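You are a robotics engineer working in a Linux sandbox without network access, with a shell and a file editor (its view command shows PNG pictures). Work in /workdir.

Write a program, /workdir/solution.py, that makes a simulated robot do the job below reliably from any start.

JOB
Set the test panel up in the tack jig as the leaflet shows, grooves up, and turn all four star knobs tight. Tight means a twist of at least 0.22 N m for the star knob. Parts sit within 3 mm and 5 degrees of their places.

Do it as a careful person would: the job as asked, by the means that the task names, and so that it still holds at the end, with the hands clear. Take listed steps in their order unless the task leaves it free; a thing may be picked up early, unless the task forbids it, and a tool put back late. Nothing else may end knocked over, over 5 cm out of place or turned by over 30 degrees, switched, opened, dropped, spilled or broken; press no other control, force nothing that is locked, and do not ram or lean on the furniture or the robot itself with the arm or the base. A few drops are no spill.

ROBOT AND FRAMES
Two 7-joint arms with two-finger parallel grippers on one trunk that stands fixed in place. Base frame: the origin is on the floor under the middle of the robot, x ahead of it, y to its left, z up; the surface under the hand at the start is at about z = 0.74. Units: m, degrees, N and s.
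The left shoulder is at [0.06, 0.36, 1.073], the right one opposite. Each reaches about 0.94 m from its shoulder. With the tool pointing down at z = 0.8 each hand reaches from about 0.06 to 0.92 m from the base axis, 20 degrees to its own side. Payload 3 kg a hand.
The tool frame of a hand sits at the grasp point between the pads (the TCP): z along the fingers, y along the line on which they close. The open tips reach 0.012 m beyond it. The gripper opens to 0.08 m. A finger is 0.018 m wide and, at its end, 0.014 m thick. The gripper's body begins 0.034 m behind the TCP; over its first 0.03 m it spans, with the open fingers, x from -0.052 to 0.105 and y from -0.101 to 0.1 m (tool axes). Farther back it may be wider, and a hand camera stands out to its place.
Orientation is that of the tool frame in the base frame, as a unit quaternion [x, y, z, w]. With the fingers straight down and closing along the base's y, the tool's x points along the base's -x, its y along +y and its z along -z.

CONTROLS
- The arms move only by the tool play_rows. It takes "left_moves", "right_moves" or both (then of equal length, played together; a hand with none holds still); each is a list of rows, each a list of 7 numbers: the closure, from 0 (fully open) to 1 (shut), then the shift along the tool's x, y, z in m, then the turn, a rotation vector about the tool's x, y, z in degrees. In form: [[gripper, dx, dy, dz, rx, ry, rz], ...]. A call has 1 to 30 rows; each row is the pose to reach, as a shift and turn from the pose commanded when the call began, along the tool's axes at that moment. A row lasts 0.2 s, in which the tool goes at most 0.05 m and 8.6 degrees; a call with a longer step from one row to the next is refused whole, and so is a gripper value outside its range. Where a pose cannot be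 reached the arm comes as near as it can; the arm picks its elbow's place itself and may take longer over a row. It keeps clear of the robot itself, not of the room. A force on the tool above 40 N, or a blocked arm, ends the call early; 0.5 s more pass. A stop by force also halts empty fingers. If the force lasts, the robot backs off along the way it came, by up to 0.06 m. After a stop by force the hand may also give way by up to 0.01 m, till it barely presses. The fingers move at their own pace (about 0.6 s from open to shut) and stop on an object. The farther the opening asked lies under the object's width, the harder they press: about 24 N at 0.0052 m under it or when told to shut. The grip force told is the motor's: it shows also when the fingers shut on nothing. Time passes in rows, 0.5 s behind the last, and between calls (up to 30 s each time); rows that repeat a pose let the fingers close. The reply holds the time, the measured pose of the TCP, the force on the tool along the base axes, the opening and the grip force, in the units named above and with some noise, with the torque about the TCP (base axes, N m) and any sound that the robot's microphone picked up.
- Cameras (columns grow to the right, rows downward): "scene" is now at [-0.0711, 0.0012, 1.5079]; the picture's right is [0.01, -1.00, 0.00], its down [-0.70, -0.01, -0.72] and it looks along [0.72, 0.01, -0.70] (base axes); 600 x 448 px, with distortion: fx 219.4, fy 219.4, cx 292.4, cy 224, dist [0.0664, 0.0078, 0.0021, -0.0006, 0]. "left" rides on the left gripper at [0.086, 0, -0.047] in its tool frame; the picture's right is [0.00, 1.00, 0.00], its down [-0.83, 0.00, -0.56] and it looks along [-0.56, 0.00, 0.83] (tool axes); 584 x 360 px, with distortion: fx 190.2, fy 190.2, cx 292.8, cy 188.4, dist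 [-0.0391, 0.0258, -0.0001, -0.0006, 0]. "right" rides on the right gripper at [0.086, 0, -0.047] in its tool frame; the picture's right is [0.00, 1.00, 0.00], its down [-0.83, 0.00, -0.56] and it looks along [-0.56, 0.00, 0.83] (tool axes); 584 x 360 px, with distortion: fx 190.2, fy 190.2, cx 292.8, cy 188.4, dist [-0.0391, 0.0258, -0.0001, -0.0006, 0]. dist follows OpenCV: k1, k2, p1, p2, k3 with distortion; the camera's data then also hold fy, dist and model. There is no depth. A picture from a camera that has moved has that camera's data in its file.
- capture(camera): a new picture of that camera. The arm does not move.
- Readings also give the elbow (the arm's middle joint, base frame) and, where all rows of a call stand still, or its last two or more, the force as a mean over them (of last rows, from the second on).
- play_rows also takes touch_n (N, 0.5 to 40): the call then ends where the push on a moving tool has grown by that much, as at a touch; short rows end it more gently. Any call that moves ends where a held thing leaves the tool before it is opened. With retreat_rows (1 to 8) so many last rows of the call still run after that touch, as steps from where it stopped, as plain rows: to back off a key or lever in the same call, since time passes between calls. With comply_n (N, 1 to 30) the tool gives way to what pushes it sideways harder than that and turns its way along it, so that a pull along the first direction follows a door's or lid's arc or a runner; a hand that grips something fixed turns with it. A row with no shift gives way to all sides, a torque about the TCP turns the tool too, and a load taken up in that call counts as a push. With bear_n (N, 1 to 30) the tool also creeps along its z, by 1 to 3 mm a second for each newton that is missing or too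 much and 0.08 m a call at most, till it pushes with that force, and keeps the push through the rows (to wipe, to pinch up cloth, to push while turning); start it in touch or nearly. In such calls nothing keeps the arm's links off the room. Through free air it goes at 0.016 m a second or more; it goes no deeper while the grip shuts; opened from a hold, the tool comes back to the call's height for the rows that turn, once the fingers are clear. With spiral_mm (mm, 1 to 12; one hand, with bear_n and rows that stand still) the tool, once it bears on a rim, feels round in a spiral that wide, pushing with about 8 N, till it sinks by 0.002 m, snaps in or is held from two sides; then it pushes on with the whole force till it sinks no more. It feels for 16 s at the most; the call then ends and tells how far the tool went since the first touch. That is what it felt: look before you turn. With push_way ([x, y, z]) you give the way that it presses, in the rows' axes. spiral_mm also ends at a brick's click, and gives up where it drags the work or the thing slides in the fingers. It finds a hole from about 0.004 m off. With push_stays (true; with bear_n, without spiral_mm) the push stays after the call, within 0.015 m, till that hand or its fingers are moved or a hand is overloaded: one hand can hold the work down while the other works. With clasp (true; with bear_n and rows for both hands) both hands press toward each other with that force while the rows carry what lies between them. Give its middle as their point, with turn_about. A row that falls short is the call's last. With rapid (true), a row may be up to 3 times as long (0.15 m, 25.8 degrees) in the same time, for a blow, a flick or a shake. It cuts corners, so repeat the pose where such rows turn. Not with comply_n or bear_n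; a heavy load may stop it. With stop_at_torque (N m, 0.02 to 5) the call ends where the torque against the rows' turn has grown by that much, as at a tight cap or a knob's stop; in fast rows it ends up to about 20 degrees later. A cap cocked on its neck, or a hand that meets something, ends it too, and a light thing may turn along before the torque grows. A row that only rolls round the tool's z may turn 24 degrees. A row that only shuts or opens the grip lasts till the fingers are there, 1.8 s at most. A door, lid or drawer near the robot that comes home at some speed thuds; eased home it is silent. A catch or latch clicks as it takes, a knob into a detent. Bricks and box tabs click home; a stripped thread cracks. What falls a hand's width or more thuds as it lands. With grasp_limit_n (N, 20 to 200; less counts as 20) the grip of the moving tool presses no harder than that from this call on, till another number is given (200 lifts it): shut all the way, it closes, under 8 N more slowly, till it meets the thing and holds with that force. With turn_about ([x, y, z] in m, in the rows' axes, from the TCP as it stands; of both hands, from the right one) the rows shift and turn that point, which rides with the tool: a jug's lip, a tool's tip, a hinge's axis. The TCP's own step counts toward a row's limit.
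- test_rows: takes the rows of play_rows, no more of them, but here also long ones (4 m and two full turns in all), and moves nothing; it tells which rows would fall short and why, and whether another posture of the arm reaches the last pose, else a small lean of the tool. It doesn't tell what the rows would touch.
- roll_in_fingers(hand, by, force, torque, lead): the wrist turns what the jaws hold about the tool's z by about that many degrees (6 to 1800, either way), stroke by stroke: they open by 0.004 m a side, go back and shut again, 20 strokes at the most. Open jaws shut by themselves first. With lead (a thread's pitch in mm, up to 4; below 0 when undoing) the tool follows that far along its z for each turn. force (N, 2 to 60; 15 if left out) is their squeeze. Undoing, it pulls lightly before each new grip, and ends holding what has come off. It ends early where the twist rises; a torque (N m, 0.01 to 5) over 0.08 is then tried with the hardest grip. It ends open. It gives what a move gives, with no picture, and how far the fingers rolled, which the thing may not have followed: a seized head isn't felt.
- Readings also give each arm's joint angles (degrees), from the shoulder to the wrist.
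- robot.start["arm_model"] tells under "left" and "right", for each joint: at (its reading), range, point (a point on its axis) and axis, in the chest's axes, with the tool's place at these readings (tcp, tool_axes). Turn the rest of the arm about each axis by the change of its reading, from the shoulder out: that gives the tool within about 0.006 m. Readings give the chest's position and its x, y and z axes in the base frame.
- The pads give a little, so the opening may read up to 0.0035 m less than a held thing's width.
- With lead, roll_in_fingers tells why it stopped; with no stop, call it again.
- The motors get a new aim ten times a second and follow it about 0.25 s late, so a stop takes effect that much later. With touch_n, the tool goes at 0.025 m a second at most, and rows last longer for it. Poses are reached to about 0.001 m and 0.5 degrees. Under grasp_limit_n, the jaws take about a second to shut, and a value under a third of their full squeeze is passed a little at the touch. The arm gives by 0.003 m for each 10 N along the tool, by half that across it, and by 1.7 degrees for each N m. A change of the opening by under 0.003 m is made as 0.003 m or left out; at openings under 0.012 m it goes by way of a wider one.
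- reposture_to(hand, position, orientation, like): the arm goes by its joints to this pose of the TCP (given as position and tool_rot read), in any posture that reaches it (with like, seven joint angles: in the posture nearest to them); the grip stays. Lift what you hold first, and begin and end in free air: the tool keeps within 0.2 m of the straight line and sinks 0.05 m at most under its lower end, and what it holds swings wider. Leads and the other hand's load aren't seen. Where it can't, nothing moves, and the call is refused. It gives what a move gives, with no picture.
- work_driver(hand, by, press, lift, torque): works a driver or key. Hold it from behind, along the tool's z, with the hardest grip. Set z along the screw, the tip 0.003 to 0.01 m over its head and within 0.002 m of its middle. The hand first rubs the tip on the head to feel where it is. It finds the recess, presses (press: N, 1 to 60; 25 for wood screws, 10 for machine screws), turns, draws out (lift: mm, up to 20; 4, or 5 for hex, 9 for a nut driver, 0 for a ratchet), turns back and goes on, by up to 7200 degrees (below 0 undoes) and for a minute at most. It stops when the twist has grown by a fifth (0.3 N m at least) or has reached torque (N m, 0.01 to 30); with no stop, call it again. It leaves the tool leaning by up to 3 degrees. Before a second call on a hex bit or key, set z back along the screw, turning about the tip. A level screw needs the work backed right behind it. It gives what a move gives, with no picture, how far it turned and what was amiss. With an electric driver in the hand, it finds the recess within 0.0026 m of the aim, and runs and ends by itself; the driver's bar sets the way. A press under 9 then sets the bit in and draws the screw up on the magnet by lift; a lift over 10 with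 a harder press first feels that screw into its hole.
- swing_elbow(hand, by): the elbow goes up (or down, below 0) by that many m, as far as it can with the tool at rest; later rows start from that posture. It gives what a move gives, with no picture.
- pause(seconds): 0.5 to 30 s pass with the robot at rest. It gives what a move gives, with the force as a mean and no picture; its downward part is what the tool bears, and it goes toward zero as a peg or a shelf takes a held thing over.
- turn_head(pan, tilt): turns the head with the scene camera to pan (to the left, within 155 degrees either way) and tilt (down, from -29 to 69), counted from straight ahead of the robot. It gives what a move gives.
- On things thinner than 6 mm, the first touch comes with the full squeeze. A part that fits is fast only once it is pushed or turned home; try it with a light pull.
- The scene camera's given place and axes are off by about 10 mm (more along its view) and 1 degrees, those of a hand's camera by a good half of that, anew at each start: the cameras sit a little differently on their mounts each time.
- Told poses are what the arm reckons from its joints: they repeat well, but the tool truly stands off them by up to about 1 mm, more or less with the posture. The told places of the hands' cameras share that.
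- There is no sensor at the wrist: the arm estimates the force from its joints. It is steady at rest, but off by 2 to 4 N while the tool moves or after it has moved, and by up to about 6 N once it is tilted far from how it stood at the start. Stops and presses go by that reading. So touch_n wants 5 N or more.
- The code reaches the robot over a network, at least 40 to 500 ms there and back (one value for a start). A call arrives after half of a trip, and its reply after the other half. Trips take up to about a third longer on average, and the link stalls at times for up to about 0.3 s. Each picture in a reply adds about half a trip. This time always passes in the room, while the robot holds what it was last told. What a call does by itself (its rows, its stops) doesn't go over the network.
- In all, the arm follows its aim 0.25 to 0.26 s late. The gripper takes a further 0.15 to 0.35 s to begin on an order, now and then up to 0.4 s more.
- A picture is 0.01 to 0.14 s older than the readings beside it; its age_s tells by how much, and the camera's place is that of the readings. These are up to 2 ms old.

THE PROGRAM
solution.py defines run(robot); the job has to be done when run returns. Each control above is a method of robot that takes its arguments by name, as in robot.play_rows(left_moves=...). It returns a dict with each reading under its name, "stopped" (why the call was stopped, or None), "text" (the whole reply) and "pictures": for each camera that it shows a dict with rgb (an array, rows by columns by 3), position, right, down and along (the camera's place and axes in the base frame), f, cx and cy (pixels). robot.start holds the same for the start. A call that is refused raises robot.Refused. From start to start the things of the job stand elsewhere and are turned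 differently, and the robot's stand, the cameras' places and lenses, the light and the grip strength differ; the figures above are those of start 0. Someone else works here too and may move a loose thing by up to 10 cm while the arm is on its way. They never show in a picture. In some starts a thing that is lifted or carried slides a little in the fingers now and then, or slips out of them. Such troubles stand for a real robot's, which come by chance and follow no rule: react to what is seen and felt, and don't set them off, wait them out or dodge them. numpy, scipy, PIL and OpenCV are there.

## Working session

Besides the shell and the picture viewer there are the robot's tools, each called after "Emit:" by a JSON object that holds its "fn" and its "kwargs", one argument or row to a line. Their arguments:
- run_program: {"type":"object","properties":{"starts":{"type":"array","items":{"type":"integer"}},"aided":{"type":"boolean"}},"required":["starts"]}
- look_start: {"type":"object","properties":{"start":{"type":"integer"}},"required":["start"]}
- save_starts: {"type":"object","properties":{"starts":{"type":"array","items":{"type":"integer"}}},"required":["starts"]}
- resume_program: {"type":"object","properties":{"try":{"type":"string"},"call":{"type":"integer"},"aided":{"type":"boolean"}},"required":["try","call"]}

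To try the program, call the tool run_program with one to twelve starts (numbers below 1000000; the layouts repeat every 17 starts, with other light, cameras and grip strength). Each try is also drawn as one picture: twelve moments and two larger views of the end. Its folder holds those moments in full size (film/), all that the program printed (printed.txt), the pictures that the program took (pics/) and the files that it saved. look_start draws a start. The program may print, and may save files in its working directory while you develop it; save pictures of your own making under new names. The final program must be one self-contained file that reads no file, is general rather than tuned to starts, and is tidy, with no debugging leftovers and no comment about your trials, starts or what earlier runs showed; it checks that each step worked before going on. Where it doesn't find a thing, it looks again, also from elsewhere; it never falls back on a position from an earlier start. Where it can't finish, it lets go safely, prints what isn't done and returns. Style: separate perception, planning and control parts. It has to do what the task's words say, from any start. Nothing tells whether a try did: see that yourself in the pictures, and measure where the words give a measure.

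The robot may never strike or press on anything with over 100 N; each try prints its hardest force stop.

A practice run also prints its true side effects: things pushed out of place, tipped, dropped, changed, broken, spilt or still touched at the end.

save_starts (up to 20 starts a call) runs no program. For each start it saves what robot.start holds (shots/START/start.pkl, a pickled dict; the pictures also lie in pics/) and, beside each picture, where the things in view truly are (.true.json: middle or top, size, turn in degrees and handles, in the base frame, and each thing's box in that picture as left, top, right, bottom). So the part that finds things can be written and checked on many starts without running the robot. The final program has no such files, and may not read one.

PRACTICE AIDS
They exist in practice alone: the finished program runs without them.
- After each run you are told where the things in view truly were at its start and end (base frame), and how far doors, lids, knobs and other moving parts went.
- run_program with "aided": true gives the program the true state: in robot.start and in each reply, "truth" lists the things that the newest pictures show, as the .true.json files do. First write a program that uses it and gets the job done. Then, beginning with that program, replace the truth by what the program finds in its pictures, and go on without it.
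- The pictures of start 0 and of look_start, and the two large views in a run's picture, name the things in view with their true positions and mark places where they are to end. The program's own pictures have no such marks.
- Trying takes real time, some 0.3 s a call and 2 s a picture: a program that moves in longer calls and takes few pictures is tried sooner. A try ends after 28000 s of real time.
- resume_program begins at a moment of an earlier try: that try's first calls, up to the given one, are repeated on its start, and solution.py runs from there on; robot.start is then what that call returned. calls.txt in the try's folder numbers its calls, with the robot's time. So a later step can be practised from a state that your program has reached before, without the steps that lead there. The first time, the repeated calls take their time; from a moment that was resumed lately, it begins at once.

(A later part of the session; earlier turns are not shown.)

```bash
cd /workdir/dev; cat src/52_plan.py
```

```text
# ======================================================================
# Planning: the leaflet's steps, grips and clear ways
# ======================================================================

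@dataclass(eq=False)
class Slot:
    """A part's place in the jig. It first meets the jig or its neighbours `entry` metres above that place."""
    kind: Kind
    place: Pose
    entry: float
    where: str

    def __str__(self):
        return f"the {self.where}{self.kind.name}"


def leaflet():
    """The slots in the order of the leaflet's steps; within a step, those that the right arm can't reach come first."""
    depths, ends = {1: "far ", -1: "near "}, {1: "left ", -1: "right "}
    corners = [(a, b, depths[a] + ends[b]) for b in (1, -1) for a in (1, -1)]
    return [
        *(Slot(BACKING, Pose((a * 0.027, 0, 0)), 0.005, depths[a]) for a in (1, -1)),
        *(Slot(TAB, Pose((a * 0.022, b * 0.096, 0)), 0.005, where) for a, b, where in corners),
        Slot(MIDDLE, Pose((0, 0, 0.015)), 0.022, ""),
        *(Slot(SILL, Pose.flat(a * 0.0475, 0, 0.015, 90 - 90 * a), 0.022, depths[a]) for a in (-1, 1)),
        *(Slot(PIN, Pose((a * HOLE_X, b * HOLE_Y, -0.016)), 0.016, where) for a, b, where in corners),
        *(Slot(CLAMP, Pose((a * STUD_X, 0, 0.053)), 0.022, depths[a]) for a in (1, -1)),
        *(Slot(KNOB, Pose((a * STUD_X, b * STUD_Y, 0.065)), 0.010, where) for a, b, where in corners),
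    ]


@dataclass(eq=False)
class Grip:
    """A way to hold a part: the tool's pose in the part's frame, and the width between the pads."""
    tool: Pose
    width: float
    cost: float


def grip_at(kind, x, y, tip, top, yaw, lean, width, cost):
    """Pads closing along `yaw` on faces that end at height `top`, with their lowest corner at height `tip`."""
    sin, cos = np.sin(np.radians(lean)), np.cos(np.radians(lean))
    height = tip + 0.012 * cos + 0.009 * abs(sin)
    patch = np.stack(np.meshgrid(np.linspace(-0.009, 0.009, 19), [0], np.linspace(-0.007, 0.012, 20)), -1).reshape(-1, 3)
    patch = hand_pose((0, 0, height), yaw, lean)(patch)
    centre = patch[patch[:, 2] < top].mean(0)
    tool = hand_pose((x - centre[0], y - centre[1], height), yaw, lean)
    part = tool.inv()(kind.model.cloud)
    gap = min(solid.distance(part).min() for solid in gripper_model(round(width, 3)).solids if solid.tag == "body")
    return Grip(tool, width, cost) if gap > 0.003 else None


@lru_cache(maxsize=None)
def grips(kind):
    """The grips worth trying on this kind of part. A lean below zero lifts the camera, which shows the work best."""
    if kind.is_long:
        x, tip, top, width = {BACKING: (0, 2.5, 15, 18), MIDDLE: (0, 2.5, 11, 54), SILL: (14, 24, 38, 22), CLAMP: (0, 2, 12, 22)}[kind]
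        best = -22 if kind is CLAMP else -10
        rows = [(x, y, tip, top, yaw, lean, width, (y / 15) ** 2 + ((lean - best) / 20) ** 2)
                for y in (0, -10, 10, -20, 20) for lean in (18, 10, 0, -10, -16, -22, -28, -34)
                for yaw in ((90, -90) if kind is SILL else (90,))]
    elif kind is TAB:
        rows = [(0, 0, tip, 37, yaw, lean, width, ((tip - 22) / 8) ** 2 + ((lean + 10) / 20) ** 2)
                for tip in (19, 22, 25, 28) for lean in (20, 10, 0, -10, -20) for yaw, width in ((0, 30), (90, 26))]
    elif kind is PIN:
        rows = [(x, 0, tip, 49, 0, lean, 22, ((tip - 35) / 5) ** 2 + ((lean + 10) / 25) ** 2 + (x / 3) ** 2)
                for tip in (35, 38, 41, 43, 45) for lean in (12, 0, -8, -14, -20, -24) for x in ((0, -1.5, -3) if lean < -10 else (0,))]
    else:
        rows = [(0, 0, 13, 26, 0, lean, 34, (lean / 15) ** 2) for lean in (0, -8, -14, -20, 8, 14)]
    made = [grip_at(kind, *mm(x, y, tip, top), yaw, lean, width * MM, cost) for x, y, tip, top, yaw, lean, width, cost in rows]
    return [grip for grip in made if grip]


@lru_cache(maxsize=None)
def pinches(kind):
    """Grips from all round, for a part that may lie any way. Each closes along one of the part's axes, through a point."""
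    X, Y, Z = 0, 1, 2
    lines = {TAB: [(X, 26, (0, y, z)) for y in (0, 4) for z in (18, 25, 11)] + [(Y, 30, (x, 0, z)) for x in (0, 4) for z in (18, 25, 11)]
             + [(Z, 37, (0, 0, 18.5))],
             PIN: [(X, 22, (0, 0, z)) for z in (32, 24, 40)] + [(Z, 51, (0, 0, 25.5))],
             KNOB: [(axis, width, (0, 0, z)) for axis, width in ((Y, 34), (X, 40)) for z in (18, 22)]
             + [(X, 18, (0, 0, 3)), (Z, 26, (0, 0, 13))],
             BACKING: [(axis, width, (0, y, 7.5)) for axis, width in ((X, 18), (Z, 15)) for y in (0, -20, 20)],
             CLAMP: [(axis, width, (0, y, 6)) for axis, width in ((X, 22), (Z, 12)) for y in (0, -20, 20)],
             MIDDLE: [(axis, width, (x, y, z)) for axis, width, x, z in ((X, 54, 0, 6), (X, 44, 0, 18), (Z, 22, 12, 11)) for y in (0, -20, 20)],
             SILL: [(axis, width, (x, y, z)) for y in (0, -20, 20) for axis, width, x, z
                    in ((X, 22, 14, 29), (X, 50, 0, 16), (Z, 38, 14, 19), (Z, 22, -12, 11))]}[kind]
    made = []
    for (axis, width, point), angle, depth, sign in itertools.product(lines, range(0, 360, 5), (2.5, 5.5, 8.5), SIGNS):
        across = sign * np.eye(3)[axis]
        ahead = turn(across, angle) @ np.roll(across, 1)
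        tool = Pose(mm(*point) - depth * MM * ahead, np.column_stack([np.cross(across, ahead), across, ahead]))
        made.append(Grip(tool, width * MM, np.sum((tool((0, 0, 0.0025)) - kind.middle) ** 2) / 0.02 ** 2 + (depth - 2.5) / 8))
    return made


def slants(grip, poses, table_z):
    """The (pose, cost) options, best first, among these poses of a part at which this grip keeps the hand off the table."""
    options = []
    for pose in poses:
        across, ahead = pose.R[2] @ grip.tool.R[:, 1:]
        if ahead < -0.55 and abs(across) < 0.42:
            gap = (pose @ grip.tool)(gripper_model(round(grip.width + 0.012, 3)).corners)[:, 2].min() - table_z
            if gap > 0.0015:
                options.append((pose, 2 * (1 - ahead ** 2) + 20 * across ** 2 + ramp(gap, 0.005, 0.0015)))
    return sorted(options, key=lambda option: option[1])


def releases(kind, rest):
    """The (poses, cost) from which a part settles into this rest: as it is or, if it is steady there, a little tipped."""
    steady = kind in (TAB, KNOB) or kind is PIN and 45 < rest.tilt < 135
    tipped = [rest.turned(axis, angle) for axis in np.eye(3)[:2] for angle in (-15, -10, 10, 15)] if steady else []
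    tipped = [pose.raised(-pose(kind.model.corners)[:, 2].min()) for pose in tipped]
    return [([pose @ symmetry for pose in poses for symmetry in kind.symmetries], cost) for poses, cost in (([rest], 0), (tipped, 1))]


def resting_yaws(kind, lying):
    """The yaws at which to put a part down. On its side it is to lie crosswise, as the hand leans best to the left or right."""
    if kind.is_long:
        return 0, 180
    top = np.degrees(np.arctan2(lying.R[1, 2], lying.R[0, 2]))
    return np.array([60, 90, 120, -60, -90, -120]) - top if 30 < lying.tilt < 150 else np.arange(0, 360, 30)


@lru_cache(maxsize=None)
def presses(kind):
    """Ways to set both finger tips on the top of a long part, one behind the other along its length."""
    made = []
    for yaw, lean in itertools.product((0, 180), (0, -12, -24, -30, -35, -40, -44)):
        tool = hand_pose((0, 0, 0), yaw, lean)
        corner = tool((-0.009 if lean else 0, 0, 0.012))
        spot = np.array([0.014 if kind is SILL else 0.006 if kind is BACKING and lean else 0, 0, kind.height])
        made.append(Grip(tool.shifted(spot - corner), 0.06, (lean / 30) ** 2))
    return made


class Obstacles:
    """The surfaces of the things on the table, as points."""

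    def __init__(self, things, table_z):
        self.table_z = table_z
        self.points = np.vstack([thing.pose(thing.kind.model.cloud) for thing in things])
        self.points = self.points[self.points[:, 2] > table_z + 0.001]

    def near(self, point, radius):
        return self.points[(np.abs(self.points[:, 0] - point[0]) < radius) & (np.abs(self.points[:, 1] - point[1]) < radius)]

    def clearance(self, tool, opening):
        """The least gap between the hand and the things; what lies lower than the finger tips doesn't count."""
        model, points = gripper_model(round(opening, 3)), self.near(tool((0, 0, -0.08)), 0.17)
        bottom = tool(model.corners)[:, 2].min()
        local = tool.inv()(points[points[:, 2] > bottom - 0.001])
        gaps = [0.05]
        for solid in model.solids:
            close = local[(np.abs(local - solid.centre) < solid.extent + 0.012).all(1)]
            gaps.append(solid.distance(close).min(initial=0.05) - (0.001 if solid.tag == "body" else 0))
        return min(gaps) if bottom > self.table_z else -1.0

    @cached_property
    def relief(self):
        """The greatest height within about a centimetre, on a grid of 5 mm."""
        heights = np.full((300, 400), self.table_z, np.float32)
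        np.maximum.at(heights, self.cell(self.points), self.points[:, 2])
        return cv2.dilate(heights, np.ones((5, 5)))

    @staticmethod
    def cell(points):
        return tuple(np.clip(((points[:, :2] + (0, 1)) / 0.005).astype(int), 0, (299, 399)).T)

    def route(self, reach, start, goal, body, margin, detours=()):
        """Waypoints of the lowest way, straight or by one of the detours, on which the body clears everything."""
        count = int(np.linalg.norm(goal.p - start.p) / 0.007 + reach.turning(start, goal) / 5) + 3
        shares = np.linspace(0, 1, count)
        straight = reach.blend(start, goal, shares)
        turned = np.array([body @ tool.R.T for tool in straight])
        ways = []
        for via in [(start.p + goal.p) / 2, *detours]:
            first, second = (np.linalg.norm(via[:2] - end.p[:2]) + 1e-6 for end in (start, goal))
            bend = int(np.clip(round(count * first / (first + second)), 1, count - 2))
            spots = np.column_stack([np.interp(shares, shares[[0, bend, -1]], (start.p[k], via[k], goal.p[k])) for k in (0, 1)])
            below = self.relief[self.cell((turned[..., :2] + spots[:, None]).reshape(-1, 2))].reshape(count, -1)
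            heights = np.maximum((below - turned[..., 2]).max(1) + margin, [tool.p[2] for tool in straight])
            corners = taut_string(shares, heights)
            heights = np.interp(shares, shares[corners], heights[corners])
            tools = [Pose((*spots[i], heights[i]), straight[i].R) for i in sorted({*corners, bend if ways else 0})]
            if not ways or all(reach.allows(tool) for tool in tools):
                fall = heights + turned[..., 2].min(1) - self.table_z
                ways.append((fall.mean() * (first + second + 0.1) + 0.1 * fall.max() + 0.01 * bool(ways) * (first + second), tools))
        return [reach.drawn_in(tool, reach.LEAST_SPARE - 0.001) for tool in min(ways, key=lambda way: way[0])[1]]


def taut_string(xs, ys):
    """The indices of the points that a string drawn tight over all of them touches."""
    touched = []
    for i in range(len(xs)):
        while len(touched) > 1 and np.interp(xs[touched[-1]], (xs[touched[-2]], xs[i]), (ys[touched[-2]], ys[i])) > ys[touched[-1]] - 1e-6:
            touched.pop()
        touched.append(i)
    return touched


@dataclass(eq=False)
class Stand:
    """Where the tool stands to take or leave a part, and how wide it opens there."""
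    part: Pose
    tool: Pose
    opening: float
    cost: float


def best_stand(reach, grip, options, obstacles, gaps, rise):
    """The cheapest of the (part pose, cost) options at which the arm can hold this grip, and also `rise` above it."""
    best, ranked = None, []
    for part, cost in options:
        tool = part @ grip.tool
        if reach.allows(tool) and reach.spare(tool.raised(rise)) > reach.LEAST_SPARE:
            ranked.append((cost + reach.effort(tool), part, tool))
    for cost, part, tool in sorted(ranked, key=lambda row: row[0]):
        for gap in gaps:
            least = cost + (gaps[0] - gap) * 100
            if best is None or least < best.cost:
                opening = min(grip.width + 2 * gap, MAX_OPENING)
                clearance = obstacles.clearance(tool, opening)
                total = least + 2 * ramp(clearance, 0.006, 0.001) ** 2
                if clearance > 0.001 and (best is None or total < best.cost):
                    best = Stand(part, tool, opening, total)
    return best
```

```bash
cd /workdir/dev; cat src/54_bench.py
```

```text
# ======================================================================
# Planning: what is where, and what to do next
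# ======================================================================

HOVER = 0.085
THREAD_TRAVEL = 0.0075
TAKING_GAPS = (0.008, 0.005, 0.003)


@dataclass(eq=False)
class Transfer:
    """A part is taken up and left in a slot or, with no slot, on the table."""
    side: str
    thing: Thing
    grip: Grip
    take: Stand
    leave: Stand
    slot: Slot = None

    @property
    def cost(self):
        return self.grip.cost + self.take.cost + self.leave.cost


@dataclass(eq=False)
class Drag:
    """A part is slid over the table under the finger tips, by these shifts from where it lies."""
    side: str
    thing: Thing
    press: Grip
    shifts: list


def alike(kind, pose):
    """The (pose, cost) options that all look like the part at this pose."""
    return [(pose @ symmetry, 0.0) for symmetry in kind.symmetries]


@contextmanager
def supposing(thing, pose):
    """For planning ahead: the thing is at this pose for the time being."""
    before, thing.pose = thing.pose, pose
    try:
        yield
    finally:
        thing.pose = before


class Bench:
    """What is known of the table: the jig, the loose things, the parts in their slots and those that are missing."""

    def __init__(self, reaches, jig, outline):
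        self.reaches, self.outline = reaches, outline
        self.jig = Thing(JIG, jig)
        self.table_z = jig.p[2] - PLATE_THICKNESS
        self.slots = leaflet()
        self.loose, self.missing, self.fitted = [], [], {}
        self.detours = jig([(x, y, 0) for x, y in itertools.product((-0.15, -0.1, 0, 0.1), (-0.16, -0.05, 0, 0.05, 0.16))
                            if x == -0.15 or abs(y) > 0.1])

    def things(self, without=None):
        return [thing for thing in (self.jig, *self.loose, *self.fitted.values()) if thing is not without]

    def bodies(self, without=None):
        return [thing.body for thing in self.things(without)]

    def obstacles(self, without=None):
        return Obstacles(self.things(without), self.table_z)

    def open_slots(self):
        return [slot for slot in self.slots if slot not in self.fitted]

    def forget(self, thing):
        self.loose = [other for other in self.loose if other is not thing]
        self.missing = [other for other in self.missing if other is not thing]
        self.fitted = {slot: other for slot, other in self.fitted.items() if other is not thing}

    def doubt(self, thing):
        """Book a thing as missing; its pose then only tells where to look first."""
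        self.forget(thing)
        self.missing.append(thing)

    def enter(self, thing):
        """Book a thing that has been found: in an open slot if it sits there, else as loose."""
        for slot in self.open_slots():
            place = self.jig.pose @ slot.place
            rise = np.clip(thing.pose.p[2] - place.p[2], 0, THREAD_TRAVEL) * (slot.kind is KNOB)
            place = Pose(place.p + UP * rise, thing.pose.R if slot.kind is KNOB and thing.is_upright else place.R)
            if slot.kind is thing.kind and thing.distance_to(place) < 0.0035:
                self.fitted[slot] = Thing(slot.kind, place)
                return
        self.loose.append(thing)

    def is_astray(self, thing):
        """Whether a loose part has fallen over, or lies on the jig or on something else."""
        on_jig = (np.abs(self.jig.pose.inv()(thing.pose(thing.kind.model.cloud))[:, :2]) < JIG.half - 0.003).all(1).any()
        return thing.kind is not RACK and (on_jig or not thing.is_upright or thing.pose.p[2] > self.table_z + 0.007)

    def inset(self, point):
        """How far inside the table's edge a point lies."""
        return cv2.pointPolygonTest(self.outline, (float(point[0]), float(point[1])), True)

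    def nearest_side(self, point):
        return min(self.reaches, key=lambda side: np.linalg.norm(self.reaches[side].shoulder - point))

    def area(self, centre, radius):
        """Spots round the centre, 4 mm apart, that are on the table and not far beyond the arms' reach."""
        spots = centre[:2] + np.stack(np.meshgrid(*[np.arange(-radius, radius, 0.004)] * 2), -1).reshape(-1, 2)
        distances = np.min([np.linalg.norm(spots - reach.shoulder[:2], axis=1) for reach in self.reaches.values()], axis=0)
        spots = spots[(np.linalg.norm(spots - centre[:2], axis=1) < radius) & (distances < 0.92)]
        return spots[np.array([self.inset(spot) > 0 for spot in spots], bool)]

    def search_places(self):
        """Places from which, taken together, all of the table within reach can be seen closely."""
        return [self.jig.pose((x, y, 0)) for x in (-0.13, 0.07) for y in (-0.48, -0.25, 0, 0.23, 0.44)]

    def viewpoints(self, side, point):
        """Tool poses from which the hand's camera sees a place from several sides, clear of the leaflet behind the jig."""
        reach, obstacles = self.reaches[side], self.obstacles()
        point = point - self.jig.pose.R[:, 0] * max(self.jig.pose.inv()(point)[0] - 0.085, 0)
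        height = max(self.table_z + 0.135, obstacles.near(point, 0.06)[:, 2].max(initial=0) + 0.06)
        poses = [reach.drawn_in(hand_pose((*point[:2], height), reach.bearing(point) + reach.sign * yaw, lean), 0.02)
                 for yaw, lean in ((70, 0), (0, 10), (-90, 0), (-180, -20))]
        return [pose for pose in poses if reach.allows(pose)]

    def slot_options(self, slot):
        """The (pose, cost) at which a part may be let go in its slot; a pin may slide the last of the way alone."""
        place = self.jig.pose @ slot.place
        if slot.kind is PIN:
            return [((place @ Pose.flat(0, 0, 0, half + extra)).raised(up), 300 * up + abs(extra) / 20)
                    for half in (0, 180) for extra in (0, -4, 4) for up in (0, 0.004, 0.008, 0.011)]
        return alike(slot.kind, place.raised(THREAD_TRAVEL) if slot.kind is KNOB else place)

    def knob_stand(self, slot):
        """The arm and its stand for turning a knob that is on its stud, as upright as its reach allows."""
        obstacles, options = self.obstacles(self.fitted[slot]), alike(KNOB, self.jig.pose @ slot.place)
        stands = [(grip, side, best_stand(reach, grip, options, obstacles, (0.009,), 0.05))
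                  for grip in grips(KNOB) for side, reach in self.reaches.items()]
        return min((row for row in stands if row[2]), key=lambda row: 3 * row[0].cost + row[2].cost, default=(None,) * 3)[1:]

    def has_room(self, kind, pose, obstacles, gap, border=0.012):
        """Whether a part could stand at this pose, with this gap to everything else and this border to the table's edge."""
        if min(self.inset(pose((a * kind.half[0], b * kind.half[1], 0))) for a in SIGNS for b in SIGNS) < border:
            return False
        local = pose.inv()(obstacles.near(pose.p, 0.2))[:, :2]
        return not (np.abs(local) < kind.half + gap).all(1).any()

    def free_spots(self, thing, sides, count):
        """Free poses on the table that these arms reach well: before the jig for both arms, beside it for one."""
        obstacles, spots = self.obstacles(thing), []
        wanted = (-0.17, 0) if len(sides) == 2 else (-0.06, self.reaches[sides[0]].sign * 0.27)
        offsets = sorted(itertools.product(np.arange(-0.2, 0.08, 0.015), np.arange(-0.51, 0.52, 0.03)),
                         key=lambda offset: np.linalg.norm(np.subtract(offset, wanted)))
        for gap, offset in itertools.product((0.035, 0.02) if len(sides) == 2 else (0.06, 0.035, 0.02), offsets):
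            pose = self.jig.pose @ Pose((*offset, -PLATE_THICKNESS))
            if (all(self.reaches[side].spare(hand_pose(pose.p + UP * 0.02)) > 0.03 for side in sides)
                    and all(np.linalg.norm(pose.p - spot.p) > 0.028 for spot in spots)
                    and self.has_room(thing.kind, pose, obstacles, gap, 0.012 if len(sides) == 2 else gap)):
                spots.append(pose)
                if len(spots) == count:
                    break
        return spots

    def next_move(self, slot):
        """The next move toward filling this slot, or None. Parts that are astray are seen to first."""
        for thing in sorted(filter(self.is_astray, self.loose), key=lambda thing: -thing.centre[2]):
            move = (thing.kind is slot.kind and thing.is_upright and self.fit([thing], slot)) or self.tidy(thing)
            if move:
                return move
        things = [thing for thing in self.loose if thing.kind is slot.kind and thing.is_upright]
        return (self.fit(things, slot) or self.relay(things, slot) or self.drag(things)
                or next(filter(None, map(self.tidy, things)), None))

    def fit(self, things, slot):
        return self.transfer(things, self.slot_options(slot), slot)

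    def transfer(self, things, options, slot=None):
        """The cheapest way to move one of these upright things to one of the (pose, cost) options, or None."""
        best = None
        for thing in things:
            obstacles = self.obstacles(thing)
            for grip, (side, reach) in itertools.product(sorted(grips(thing.kind), key=lambda grip: grip.cost), self.reaches.items()):
                if best and grip.cost >= best.cost:
                    break
                take = best_stand(reach, grip, alike(thing.kind, thing.pose), obstacles, TAKING_GAPS, HOVER)
                leave = take and best_stand(reach, grip, options, obstacles, (0.0025,) if slot else (0.005, 0.0025), 0.06)
                if leave and (best is None or grip.cost + take.cost + leave.cost < best.cost):
                    best = Transfer(side, thing, grip, take, leave, slot)
        return best

    def relay(self, things, slot):
        """A move by one arm to a place from which the other arm can take the part on to its slot."""
        for thing in sorted(things, key=lambda thing: np.linalg.norm(thing.pose.p - self.jig.pose.p)):
            for spot in self.free_spots(thing, tuple(self.reaches), 4):
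                first = self.transfer([thing], alike(thing.kind, spot))
                with supposing(thing, first.leave.part if first else spot):
                    if first and self.fit([thing], slot):
                        return first
        return None

    def lay_by(self, plan):
        """Stands at which the part of a transfer that has failed can be put down again."""
        options = [option for spot in self.free_spots(plan.thing, (plan.side,), 4) for option in alike(plan.thing.kind, spot)]
        aside = plan.slot and best_stand(self.reaches[plan.side], plan.grip, options, self.obstacles(plan.thing), (0.005,), 0.06)
        return [aside, plan.take] if aside else [plan.take]

    def tidy(self, thing, tilt_below=181):
        """A move that sets a part down on a free spot: upright, or else in a way that lets the next move right it further."""
        poses = [thing.pose @ symmetry for symmetry in thing.kind.symmetries]
        takes = {grip: options for grip in pinches(thing.kind) if (options := slants(grip, poses, self.table_z))}
        for rest in sorted((rest for rest in thing.kind.rests if rest.tilt < tilt_below), key=lambda rest: rest.tilt):
            for move in itertools.islice(self.turnings(thing, takes, rest), 8):
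                up = move.leave.part.R @ max((rest.R[2] @ s.R for s in thing.kind.symmetries), key=lambda v: v @ move.leave.part.R[2])
                with supposing(thing, move.leave.part.turned(np.cross(up, UP), np.degrees(np.arccos(min(up[2], 1))))):
                    thing.pose = thing.pose.raised(self.table_z - thing.pose(thing.kind.model.corners)[:, 2].min())
                    if rest.tilt < 3 or thing.kind.is_long or self.tidy(thing, rest.tilt - 5):
                        return move
        return None

    def turnings(self, thing, takes, rest):
        """Moves, the best first, that leave a part in this rest at one free spot and yaw after another."""
        kind, obstacles, given = thing.kind, self.obstacles(thing), []
        spots = {side: self.free_spots(thing, (side,), 6) for side in self.reaches}
        ways = [(grip.cost + options[0][1] + leaves[0][1] + extra, grip, leaves[0][0], leaves[0][1] + extra)
                for poses, extra in releases(kind, rest) for grip, options in takes.items() if (leaves := slants(grip, poses, 0))]
        ways.sort(key=lambda way: way[0])

        @lru_cache(maxsize=None)
        def take_with(grip, side):
            stand = best_stand(self.reaches[side], grip, takes[grip], obstacles, TAKING_GAPS, HOVER)
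            return stand if stand and self.comes_down_clear(thing, grip, stand) else None

        while True:
            best = None
            for (least, grip, lying, cost), side in itertools.product(ways[:400], self.reaches):
                if best and least + 0.5 >= best.cost:
                    break
                if take_with(grip, side):
                    options = [(spot @ Pose.flat(0, 0, 0, yaw) @ lying, cost + 0.1 * rank)
                               for rank, spot in enumerate(spots[side]) for yaw in resting_yaws(kind, lying)]
                    options = [(pose, cost) for pose, cost in options if not any(
                        np.linalg.norm(pose.p - other.p) < 0.04 and pose.R[:, 2] @ other.R[:, 2] > 0.7 for other in given)]
                    leave = best_stand(self.reaches[side], grip, options, obstacles, (0.006,), 0.06)
                    if leave and (best is None or grip.cost + take_with(grip, side).cost + leave.cost < best.cost):
                        best = Transfer(side, thing, grip, take_with(grip, side), leave)
            if best is None:
                return
            given.append(best.leave.part)
            yield best

    def comes_down_clear(self, thing, grip, stand):
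        """Whether the open hand can sink to this stand past all overhangs, and shut with only its pads on the part."""
        if Obstacles([thing], self.table_z).clearance(stand.tool, grip.width + 0.005) < 0.0005:
            return False
        everything = self.obstacles()
        return all(everything.clearance(stand.tool.raised(rise), stand.opening) > 0.001 for rise in (0, 0.006, 0.012, 0.02, 0.03))

    def drag(self, things):
        """A short slide over the table, lengthwise and then across, after which a long part is easy to grip."""
        slides = sorted(itertools.product(np.arange(-0.18, 0.181, 0.012), np.arange(-0.12, 0.121, 0.03)),
                        key=lambda v: abs(v[0]) + 1.5 * abs(v[1]))
        for limit, thing in itertools.product((0.3, 1.0, 2.5), [t for t in things if t.kind.is_long and not self.is_astray(t)]):
            obstacles, side = self.obstacles(thing), self.nearest_side(thing.pose.p)
            reach, grip = self.reaches[side], min(grips(thing.kind), key=lambda grip: grip.cost)
            for across, along in slides:
                shifts = [thing.pose.R @ (0, along, 0), thing.pose.R @ (across, along, 0)]
                stand = best_stand(reach, grip, alike(thing.kind, thing.pose.shifted(shifts[1])), obstacles, TAKING_GAPS[:1], HOVER)
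                if stand is None or stand.cost > limit or np.linalg.norm(shifts[1]) < 0.01:
                    continue
                way = [*np.linspace(np.zeros(3), shifts[0], 5), *np.linspace(*shifts, 12)]
                if not all(self.has_room(thing.kind, thing.pose.shifted(v), obstacles, min(0.006, np.linalg.norm(v) / 3 - 0.002)) for v in way):
                    continue
                for press in sorted(presses(thing.kind), key=lambda press: press.cost):
                    stands = (best_stand(reach, press, [(thing.pose.shifted(v), 0.0)], obstacles, (0.0,), 0.05) for v in way)
                    if all(stand and stand.cost < 2.5 for stand in stands):
                        return Drag(side, thing, press, shifts)
        return None
```

```bash
cd /workdir/dev; cat src/60_arm.py src/65_scout.py
```

```text
# ======================================================================
# Control: the arms
# ======================================================================

NOMINAL_TABLE_Z = 0.74


class Setback(Exception):
    """A step didn't work out and has to be planned anew."""


class Arm:
    """Plays tool paths, given as poses in the base frame, and keeps the latest readings."""

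    def __init__(self, robot, side):
        self.robot, self.side, self.reach = robot, side, Reach(robot.start, side)
        self.camera = None
        self.load, self.held = None, None
        self.read(robot.start)
        self.aim = self.pose
        self.closure = 1 - min(self.opening / MAX_OPENING, 1.0)
        self.easy_posture = robot.start[side + "_joint angles"]

    def read(self, reply):
        """Take in a reply. `load` is the part in the hand, and `held` is its pose in the tool's frame."""
        self.pose = reading_pose(reply, self.side)
        self.force = np.array(reply[self.side + "_force"], float)
        self.torque = np.array(reply[self.side + "_torque"], float)
        self.opening = float(reply[self.side + "_opening"])
        self.stopped = reply.get("stopped") or ""
        if self.load:
            self.load.pose = self.pose @ self.held
            if self.opening < 0.006 or "left the tool" in self.stopped:
                name, self.load, self.aim = self.load.kind.name, None, self.pose
                raise Setback(f"the {name} slipped out of the fingers")

    def call(self, control, **arguments):
        try:
            reply = getattr(self.robot, control)(**arguments)
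        except self.robot.Refused as refusal:
            raise Setback(f"the {self.side} arm refused a move: {refusal}") from None
        self.read(reply)
        return reply

    def first_look(self, table_z):
        """A picture at rest, which also tells where the camera is said to sit and what the table top looks like."""
        picture = self.robot.capture(camera=self.side)["pictures"][self.side]
        self.camera = HandCamera(self.pose.inv() @ camera_pose(picture))
        view = View(picture, self.camera, self.opening)
        spots = np.stack(np.meshgrid(np.arange(0.58, 0.92, 0.01), np.arange(-0.5, 0.5, 0.01), [table_z]), -1).reshape(-1, 3)
        self.camera.table_tone = np.median(view.sample(view.project(spots[view.shows(spots)]), view.tone), axis=0)
        return view

    def look(self):
        picture = self.robot.capture(camera=self.side)["pictures"][self.side]
        return View(picture, self.camera, self.opening)

    def play(self, poses, free=True, **options):
        """Go through the poses, one to a row; tells whether all rows ran. Not free, the tool may be touching something."""
        poses = list(poses)
        while poses:
            count = 1
            while count < min(len(poses), 30) and self.aim.angle_to(poses[count]) < 150:
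                count += 1
            steps = [self.aim.inv() @ pose for pose in poses[:count]]
            rows = [[self.closure, *step.p.tolist(), *Rotation.from_matrix(step.R).as_rotvec(degrees=True).tolist()]
                    for step in steps]
            self.call("play_rows", **{self.side + "_moves": rows}, **options)
            self.aim, poses = poses[count - 1], poses[count:]
            astray = np.linalg.norm(self.aim.p - self.pose.p) > (0.003 if free else 0.012)
            if self.stopped or astray or self.aim.angle_to(self.pose) > 4:
                self.aim = self.pose
                return False
            if free:
                self.aim = self.aim.toward(self.pose, 0.3)
        return True

    def move(self, *goals, step=0.04, rest=1, **options):
        """Go to each goal in turn along straight lines, and rest at the last."""
        poses, start = [], self.aim
        for goal in goals:
            poses += self.reach.between(start, goal, step)
            start = goal
        return self.play(poses + [start] * rest, **options)

    def rise(self, by, rest=0):
        self.move(self.reach.drawn_in(self.aim.raised(by), self.reach.LEAST_SPARE - 0.002), step=0.02, rest=rest)

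    def lower(self, tool, force=7, beyond=0.004):
        """Go down to the tool pose, or a little beyond, till something is touched; gives how far above it that was."""
        self.move(tool.raised(-beyond), step=0.003, rest=0, touch_n=force, free=False)
        return self.pose.p[2] - tool.p[2]

    def press(self, poses, force, **options):
        """Go through the poses while bearing down with this force."""
        self.play(poses, free=False, bear_n=force, push_way=(-UP @ self.aim.R).tolist(), **options)
        self.aim = self.pose

    def intend_opening(self, opening):
        """Have the fingers go to this opening during the next move."""
        self.closure = float(np.clip(1 - opening / MAX_OPENING, 0, 1))

    def set_opening(self, opening):
        self.intend_opening(opening)
        self.play([self.aim] * 2)

    def let_go(self, opening):
        self.load, self.aim = None, self.pose
        self.set_opening(opening)
        self.rise(0.06, rest=2)

    def roll(self, degrees, **options):
        """Turn what is between the fingers stroke by stroke; gives the degrees rolled, and ends with the fingers open."""
        reply = self.call("roll_in_fingers", hand=self.side, by=min(degrees, 1800), force=15, **options)
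        self.aim = self.pose
        self.intend_opening(self.opening)
        return abs(reply.get("fingers rolled") or 0.0)

    def unwind(self, pose):
        """Go to a pose in free air by the joints, into a posture like the one at the start."""
        self.call("reposture_to", hand=self.side, position=pose.p.tolist(),
                  orientation=Rotation.from_matrix(pose.R).as_quat().tolist(), like=list(self.easy_posture))
        self.aim = self.pose


class Crew:
    """The two arms over the bench: one works while the other waits aside."""

    def __init__(self, robot):
        self.arms = {side: Arm(robot, side) for side in ("left", "right")}
        self.busy = set(self.arms)
        self.bench = None

    def use(self, side):
        """The arm on this side, with the other one out of its way."""
        for other in self.busy - {side}:
            self.park(self.arms[other])
        self.busy.add(side)
        return self.arms[side]

    def park(self, arm):
        arm.intend_opening(MAX_OPENING)
        goal = hand_pose((0.42, arm.reach.sign * 0.56, NOMINAL_TABLE_Z + 0.24))
        try:
            self.travel(arm, goal)
        except Setback:
            arm.rise(NOMINAL_TABLE_Z + 0.3 - arm.pose.p[2])
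            arm.unwind(goal.raised(0.06))
        self.busy.discard(arm.side)

    def travel(self, arm, goal):
        """Up, over whatever lies in the way, and down to the goal. A load is carried low and gently."""
        for extra in (0.0, 0.02):
            way = []
            if self.bench:
                body = gripper_model(round(arm.opening, 2)).cloud[::3]
                if arm.load:
                    body = np.vstack([body, arm.held(arm.load.kind.model.cloud[::2])])
                margin = extra + (0.012 if arm.load else 0.055 if self.bench.missing else 0.02)
                way = self.bench.obstacles(arm.load).route(arm.reach, arm.aim, goal, body, margin, self.bench.detours if arm.load else ())
            if arm.move(*way, goal, step=0.025 if arm.load else 0.04, rest=2):
                return
            note('  SHORT', arm.stopped, M(goal.p - arm.pose.p), round(goal.angle_to(arm.pose)))
        arm.reach.failed.append(goal)
        raise Setback(f"the {arm.side} arm didn't get where it was to go")

    def picture_from(self, arm, pose):
        self.travel(arm, pose)
        return arm.look()

    def pictures_from(self, arm, poses):
        """Pictures from those of the poses that the arm gets to."""
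        views = []
        for pose in poses:
            with suppress(Setback):
                views.append(self.picture_from(arm, pose))
        return views
# ======================================================================
# Control: looking for things
# ======================================================================

PARTS = {BACKING: 2, TAB: 4, MIDDLE: 1, SILL: 2, PIN: 4, CLAMP: 2, KNOB: 4, RACK: 1}


class Scout:
    """Moves the hands' cameras about and keeps the bench up to date with what they show."""

    def __init__(self, crew):
        self.crew = crew
        self.bench = None
        self.jig_for = {}

    def get_bearings(self):
        """Find the jig, fit each hand's camera to it, and find the parts. `jig_for` is the jig as each arm reckons it."""
        views, rough = [], None
        for x, y, height, lean in ((0.62, 0.27, 0.28, -15), (0.70, 0.20, 0.24, -5), (0.60, 0.36, 0.32, -20)):
            for arm in self.crew.arms.values():
                arm.move(hand_pose((x, arm.reach.sign * y, NOMINAL_TABLE_Z + height), 0, lean), rest=2)
                views.append(arm.look() if arm.camera else arm.first_look(NOMINAL_TABLE_Z))
            rough = find_jig(views, NOMINAL_TABLE_Z)
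            if rough:
                break
        else:
            raise Setback("the jig wasn't found")
        for side in self.crew.arms:
            arm = self.crew.use(side)
            self.jig_for[side] = self.measure_jig(arm, rough)
            stands = ((0.78, 0.36, -90, -5), (0.80, 0.30, 0, 0), (0.64, 0.30, 0, -15))
            views += self.crew.pictures_from(arm, [hand_pose((x, arm.reach.sign * y, rough.p[2] + 0.17), arm.reach.sign * yaw, lean)
                                                   for x, y, yaw, lean in stands])
        jig = self.jig_for["left"].toward(self.jig_for["right"], 0.5)
        top = TopView(views, (0.45, -0.62), (1.05, 0.62))
        reaches = {side: arm.reach for side, arm in self.crew.arms.items()}
        bench = self.bench = self.crew.bench = Bench(reaches, jig, top.table_outline(jig.p[2] - PLATE_THICKNESS))
        bench.loose = find_parts(top, bench.table_z, PARTS, [bench.jig])
        for kind, count in PARTS.items():
            found = [thing for thing in bench.loose if thing.kind is kind]
            bench.missing += [Thing(kind, found[0].pose if found else jig) for _ in range(count - len(found))]

    def measure_jig(self, arm, rough):
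        """Pictures of the jig from several sides, and from more if those don't agree."""
        s, views = arm.reach.sign, []
        for stands in ((((-0.03, 0, 0.13), 0, 0), ((-0.07, 0, 0.125), 0, 20), ((-0.02, s * 0.03, 0.135), -90, 0), ((-0.04, s * 0.05, 0.14), -180, 0)),
                       (((-0.04, 0, 0.16), -135, 0), ((-0.04, s * 0.02, 0.16), -45, 5), ((-0.03, s * 0.03, 0.15), 45, 0))):
            views += self.crew.pictures_from(arm, [hand_pose(rough.p + offset, s * yaw, lean) for offset, yaw, lean in stands])
            arm.camera.error = np.zeros(6)
            jig = calibrate(views, rough) if len(views) > 2 else None
            if jig:
                return jig
        raise Setback(f"the {arm.side} camera's pictures of the jig don't agree")

    def look_round(self, point, side=None):
        """Pictures of a place from several sides, beginning at the side that the hand is nearest to."""
        arm = self.crew.use(side or self.bench.nearest_side(point))
        arm.intend_opening(MAX_OPENING)
        poses = self.bench.viewpoints(arm.side, point)
        if poses and arm.reach.turning(arm.aim, poses[0]) > arm.reach.turning(arm.aim, poses[-1]):
            poses.reverse()
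        return self.crew.pictures_from(arm, poses)

    def sight(self, arm, thing, tool):
        """Look at a loose part from just above before it is touched; it is a setback if it or a neighbour has moved."""
        bench, view = self.bench, self.crew.picture_from(arm, tool)
        gone = [other for other in bench.loose if not other.sure and is_gone(other, view, bench.bodies(other))]
        if thing.is_upright:
            seen = refit(thing.kind, thing.pose, [view], bench.bodies(thing))
            note(' sight', round(seen.score, 2), D(thing.pose.inv() @ seen.pose), truth_near(thing.kind, seen.pose))
            pose = Pose(seen.pose.p, thing.pose.R) if thing.kind is PIN else seen.pose
            if seen.score > 0.3 and thing.distance_to(pose) < 0.005:
                thing.pose, gone = pose, [other for other in gone if other is not thing]
            elif not thing.sure:
                gone.append(thing)
        for other in gone:
            bench.doubt(other)
        if gone:
            raise Setback(f"the {gone[-1].kind.name} isn't where it was")

    def sits_right(self, slot, views):
        """Whether these pictures, all from one hand, show the slot's part in its place."""
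        thing = self.bench.fitted[slot]
        side = next(side for side, arm in self.crew.arms.items() if arm.camera is views[0].camera)
        expected = self.jig_for[side] @ self.bench.jig.pose.inv() @ thing.pose
        others = self.bench.bodies(thing)
        seen = best_fit((KNOB,), expected, views, others) if slot.kind is KNOB else fit_upright(slot.kind, expected, views, others, False)
        off = expected.inv() @ seen.pose
        note(' sits', slot, len(views), round(seen.score, 2), D(off), truth_near(slot.kind, Pose.flat(.755, .05, .76) @ slot.place))
        return seen.score > 0.4 and np.linalg.norm(off.p) < 0.0027 and (slot.kind in (PIN, KNOB) or abs(off.yaw) < 5)

    def confirm(self, arm, slot):
        """See that a part that has just been let go sits in its slot."""
        if not self.sits_right(slot, [arm.look()]):
            views = self.look_round(self.bench.jig.pose(slot.place.p), arm.side)
            if not (views and self.sits_right(slot, views)):
                raise Setback(f"{slot} doesn't sit right")

    def review(self, views):
        """Bring all that these pictures show well up to date; what isn't where it was is booked as missing."""
        bench = self.bench
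        for slot, thing in list(bench.fitted.items()):
            if not thing.sure and is_in_sight(thing, views, bench.bodies(thing)) and not self.sits_right(slot, views):
                bench.doubt(thing)
        for thing in list(bench.loose):
            others = bench.bodies(thing)
            if sum(is_gone(thing, view, others) for view in views) >= 2:
                bench.doubt(thing)
            elif thing.is_upright and not thing.sure and is_in_sight(thing, views, others):
                seen = refit(thing.kind, thing.pose, views, others)
                note('  review', thing.kind.name, round(seen.score, 2), D(thing.pose.inv() @ seen.pose))
                if seen.score > 0.3:
                    thing.pose = seen.pose
                else:
                    bench.doubt(thing)

    def search(self):
        """Look for the missing things where they last were, then all over the table; those not found are given up."""
        bench, visited = self.bench, []
        while bench.missing:
            places = [thing.centre for thing in bench.missing]
            places += sorted(bench.search_places(), key=lambda place: np.linalg.norm(place - places[0]))
            place = next((place for place in places if all(np.linalg.norm((place - other)[:2]) > 0.05 for other in visited)), None)
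            if place is None:
                print("Not found:", ", ".join(thing.kind.name for thing in bench.missing))
                bench.missing = []
                return
            visited.append(place)
            views = self.look_round(place)
            self.review(views) if views else None
            for lost in sorted(bench.missing, key=lambda thing: -thing.kind.model.radius) if views else ():
                found = self.pick_out(lost, views, place)
                if found:
                    bench.forget(lost)
                    bench.enter(found)

    def pick_out(self, lost, views, place):
        """The missing thing if it lies about this place, checked from close by; else None."""
        bench = self.bench
        hints = [bench.jig.pose @ slot.place for slot in bench.open_slots() if slot.kind is lost.kind]
        hints = [pose for pose in (lost.pose, *hints) if np.linalg.norm(pose.p - place) < 0.2]
        area = bench.area(place, 0.2)
        if not len(area):
            return None
        found = identify(lost.kind, views, bench.things(), bench.table_z, area, hints)
        note(' search', lost.kind.name, M(place), 'at', M(found.centre), round(found.pose.tilt), round(found.score, 2), truth_near(found.kind, found.pose))
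        if found.score > 0.05 and (found.score < 0.2 or np.linalg.norm((found.centre - place)[:2]) > 0.05):
            views, area, first = self.look_round(found.centre), bench.area(found.centre, 0.04), found
            if not (views and len(area)):
                return None
            self.review(views)
            found = identify(lost.kind, views, bench.things(), bench.table_z, area, [first.pose, *hints])
            found.score += 0.04 * (found.distance_to(first.pose) < 0.004)
            note('  closer', M(found.centre), round(found.pose.tilt), round(found.score, 2), truth_near(found.kind, found.pose))
        found.sure = True
        return found if found.score > 0.14 else None
```

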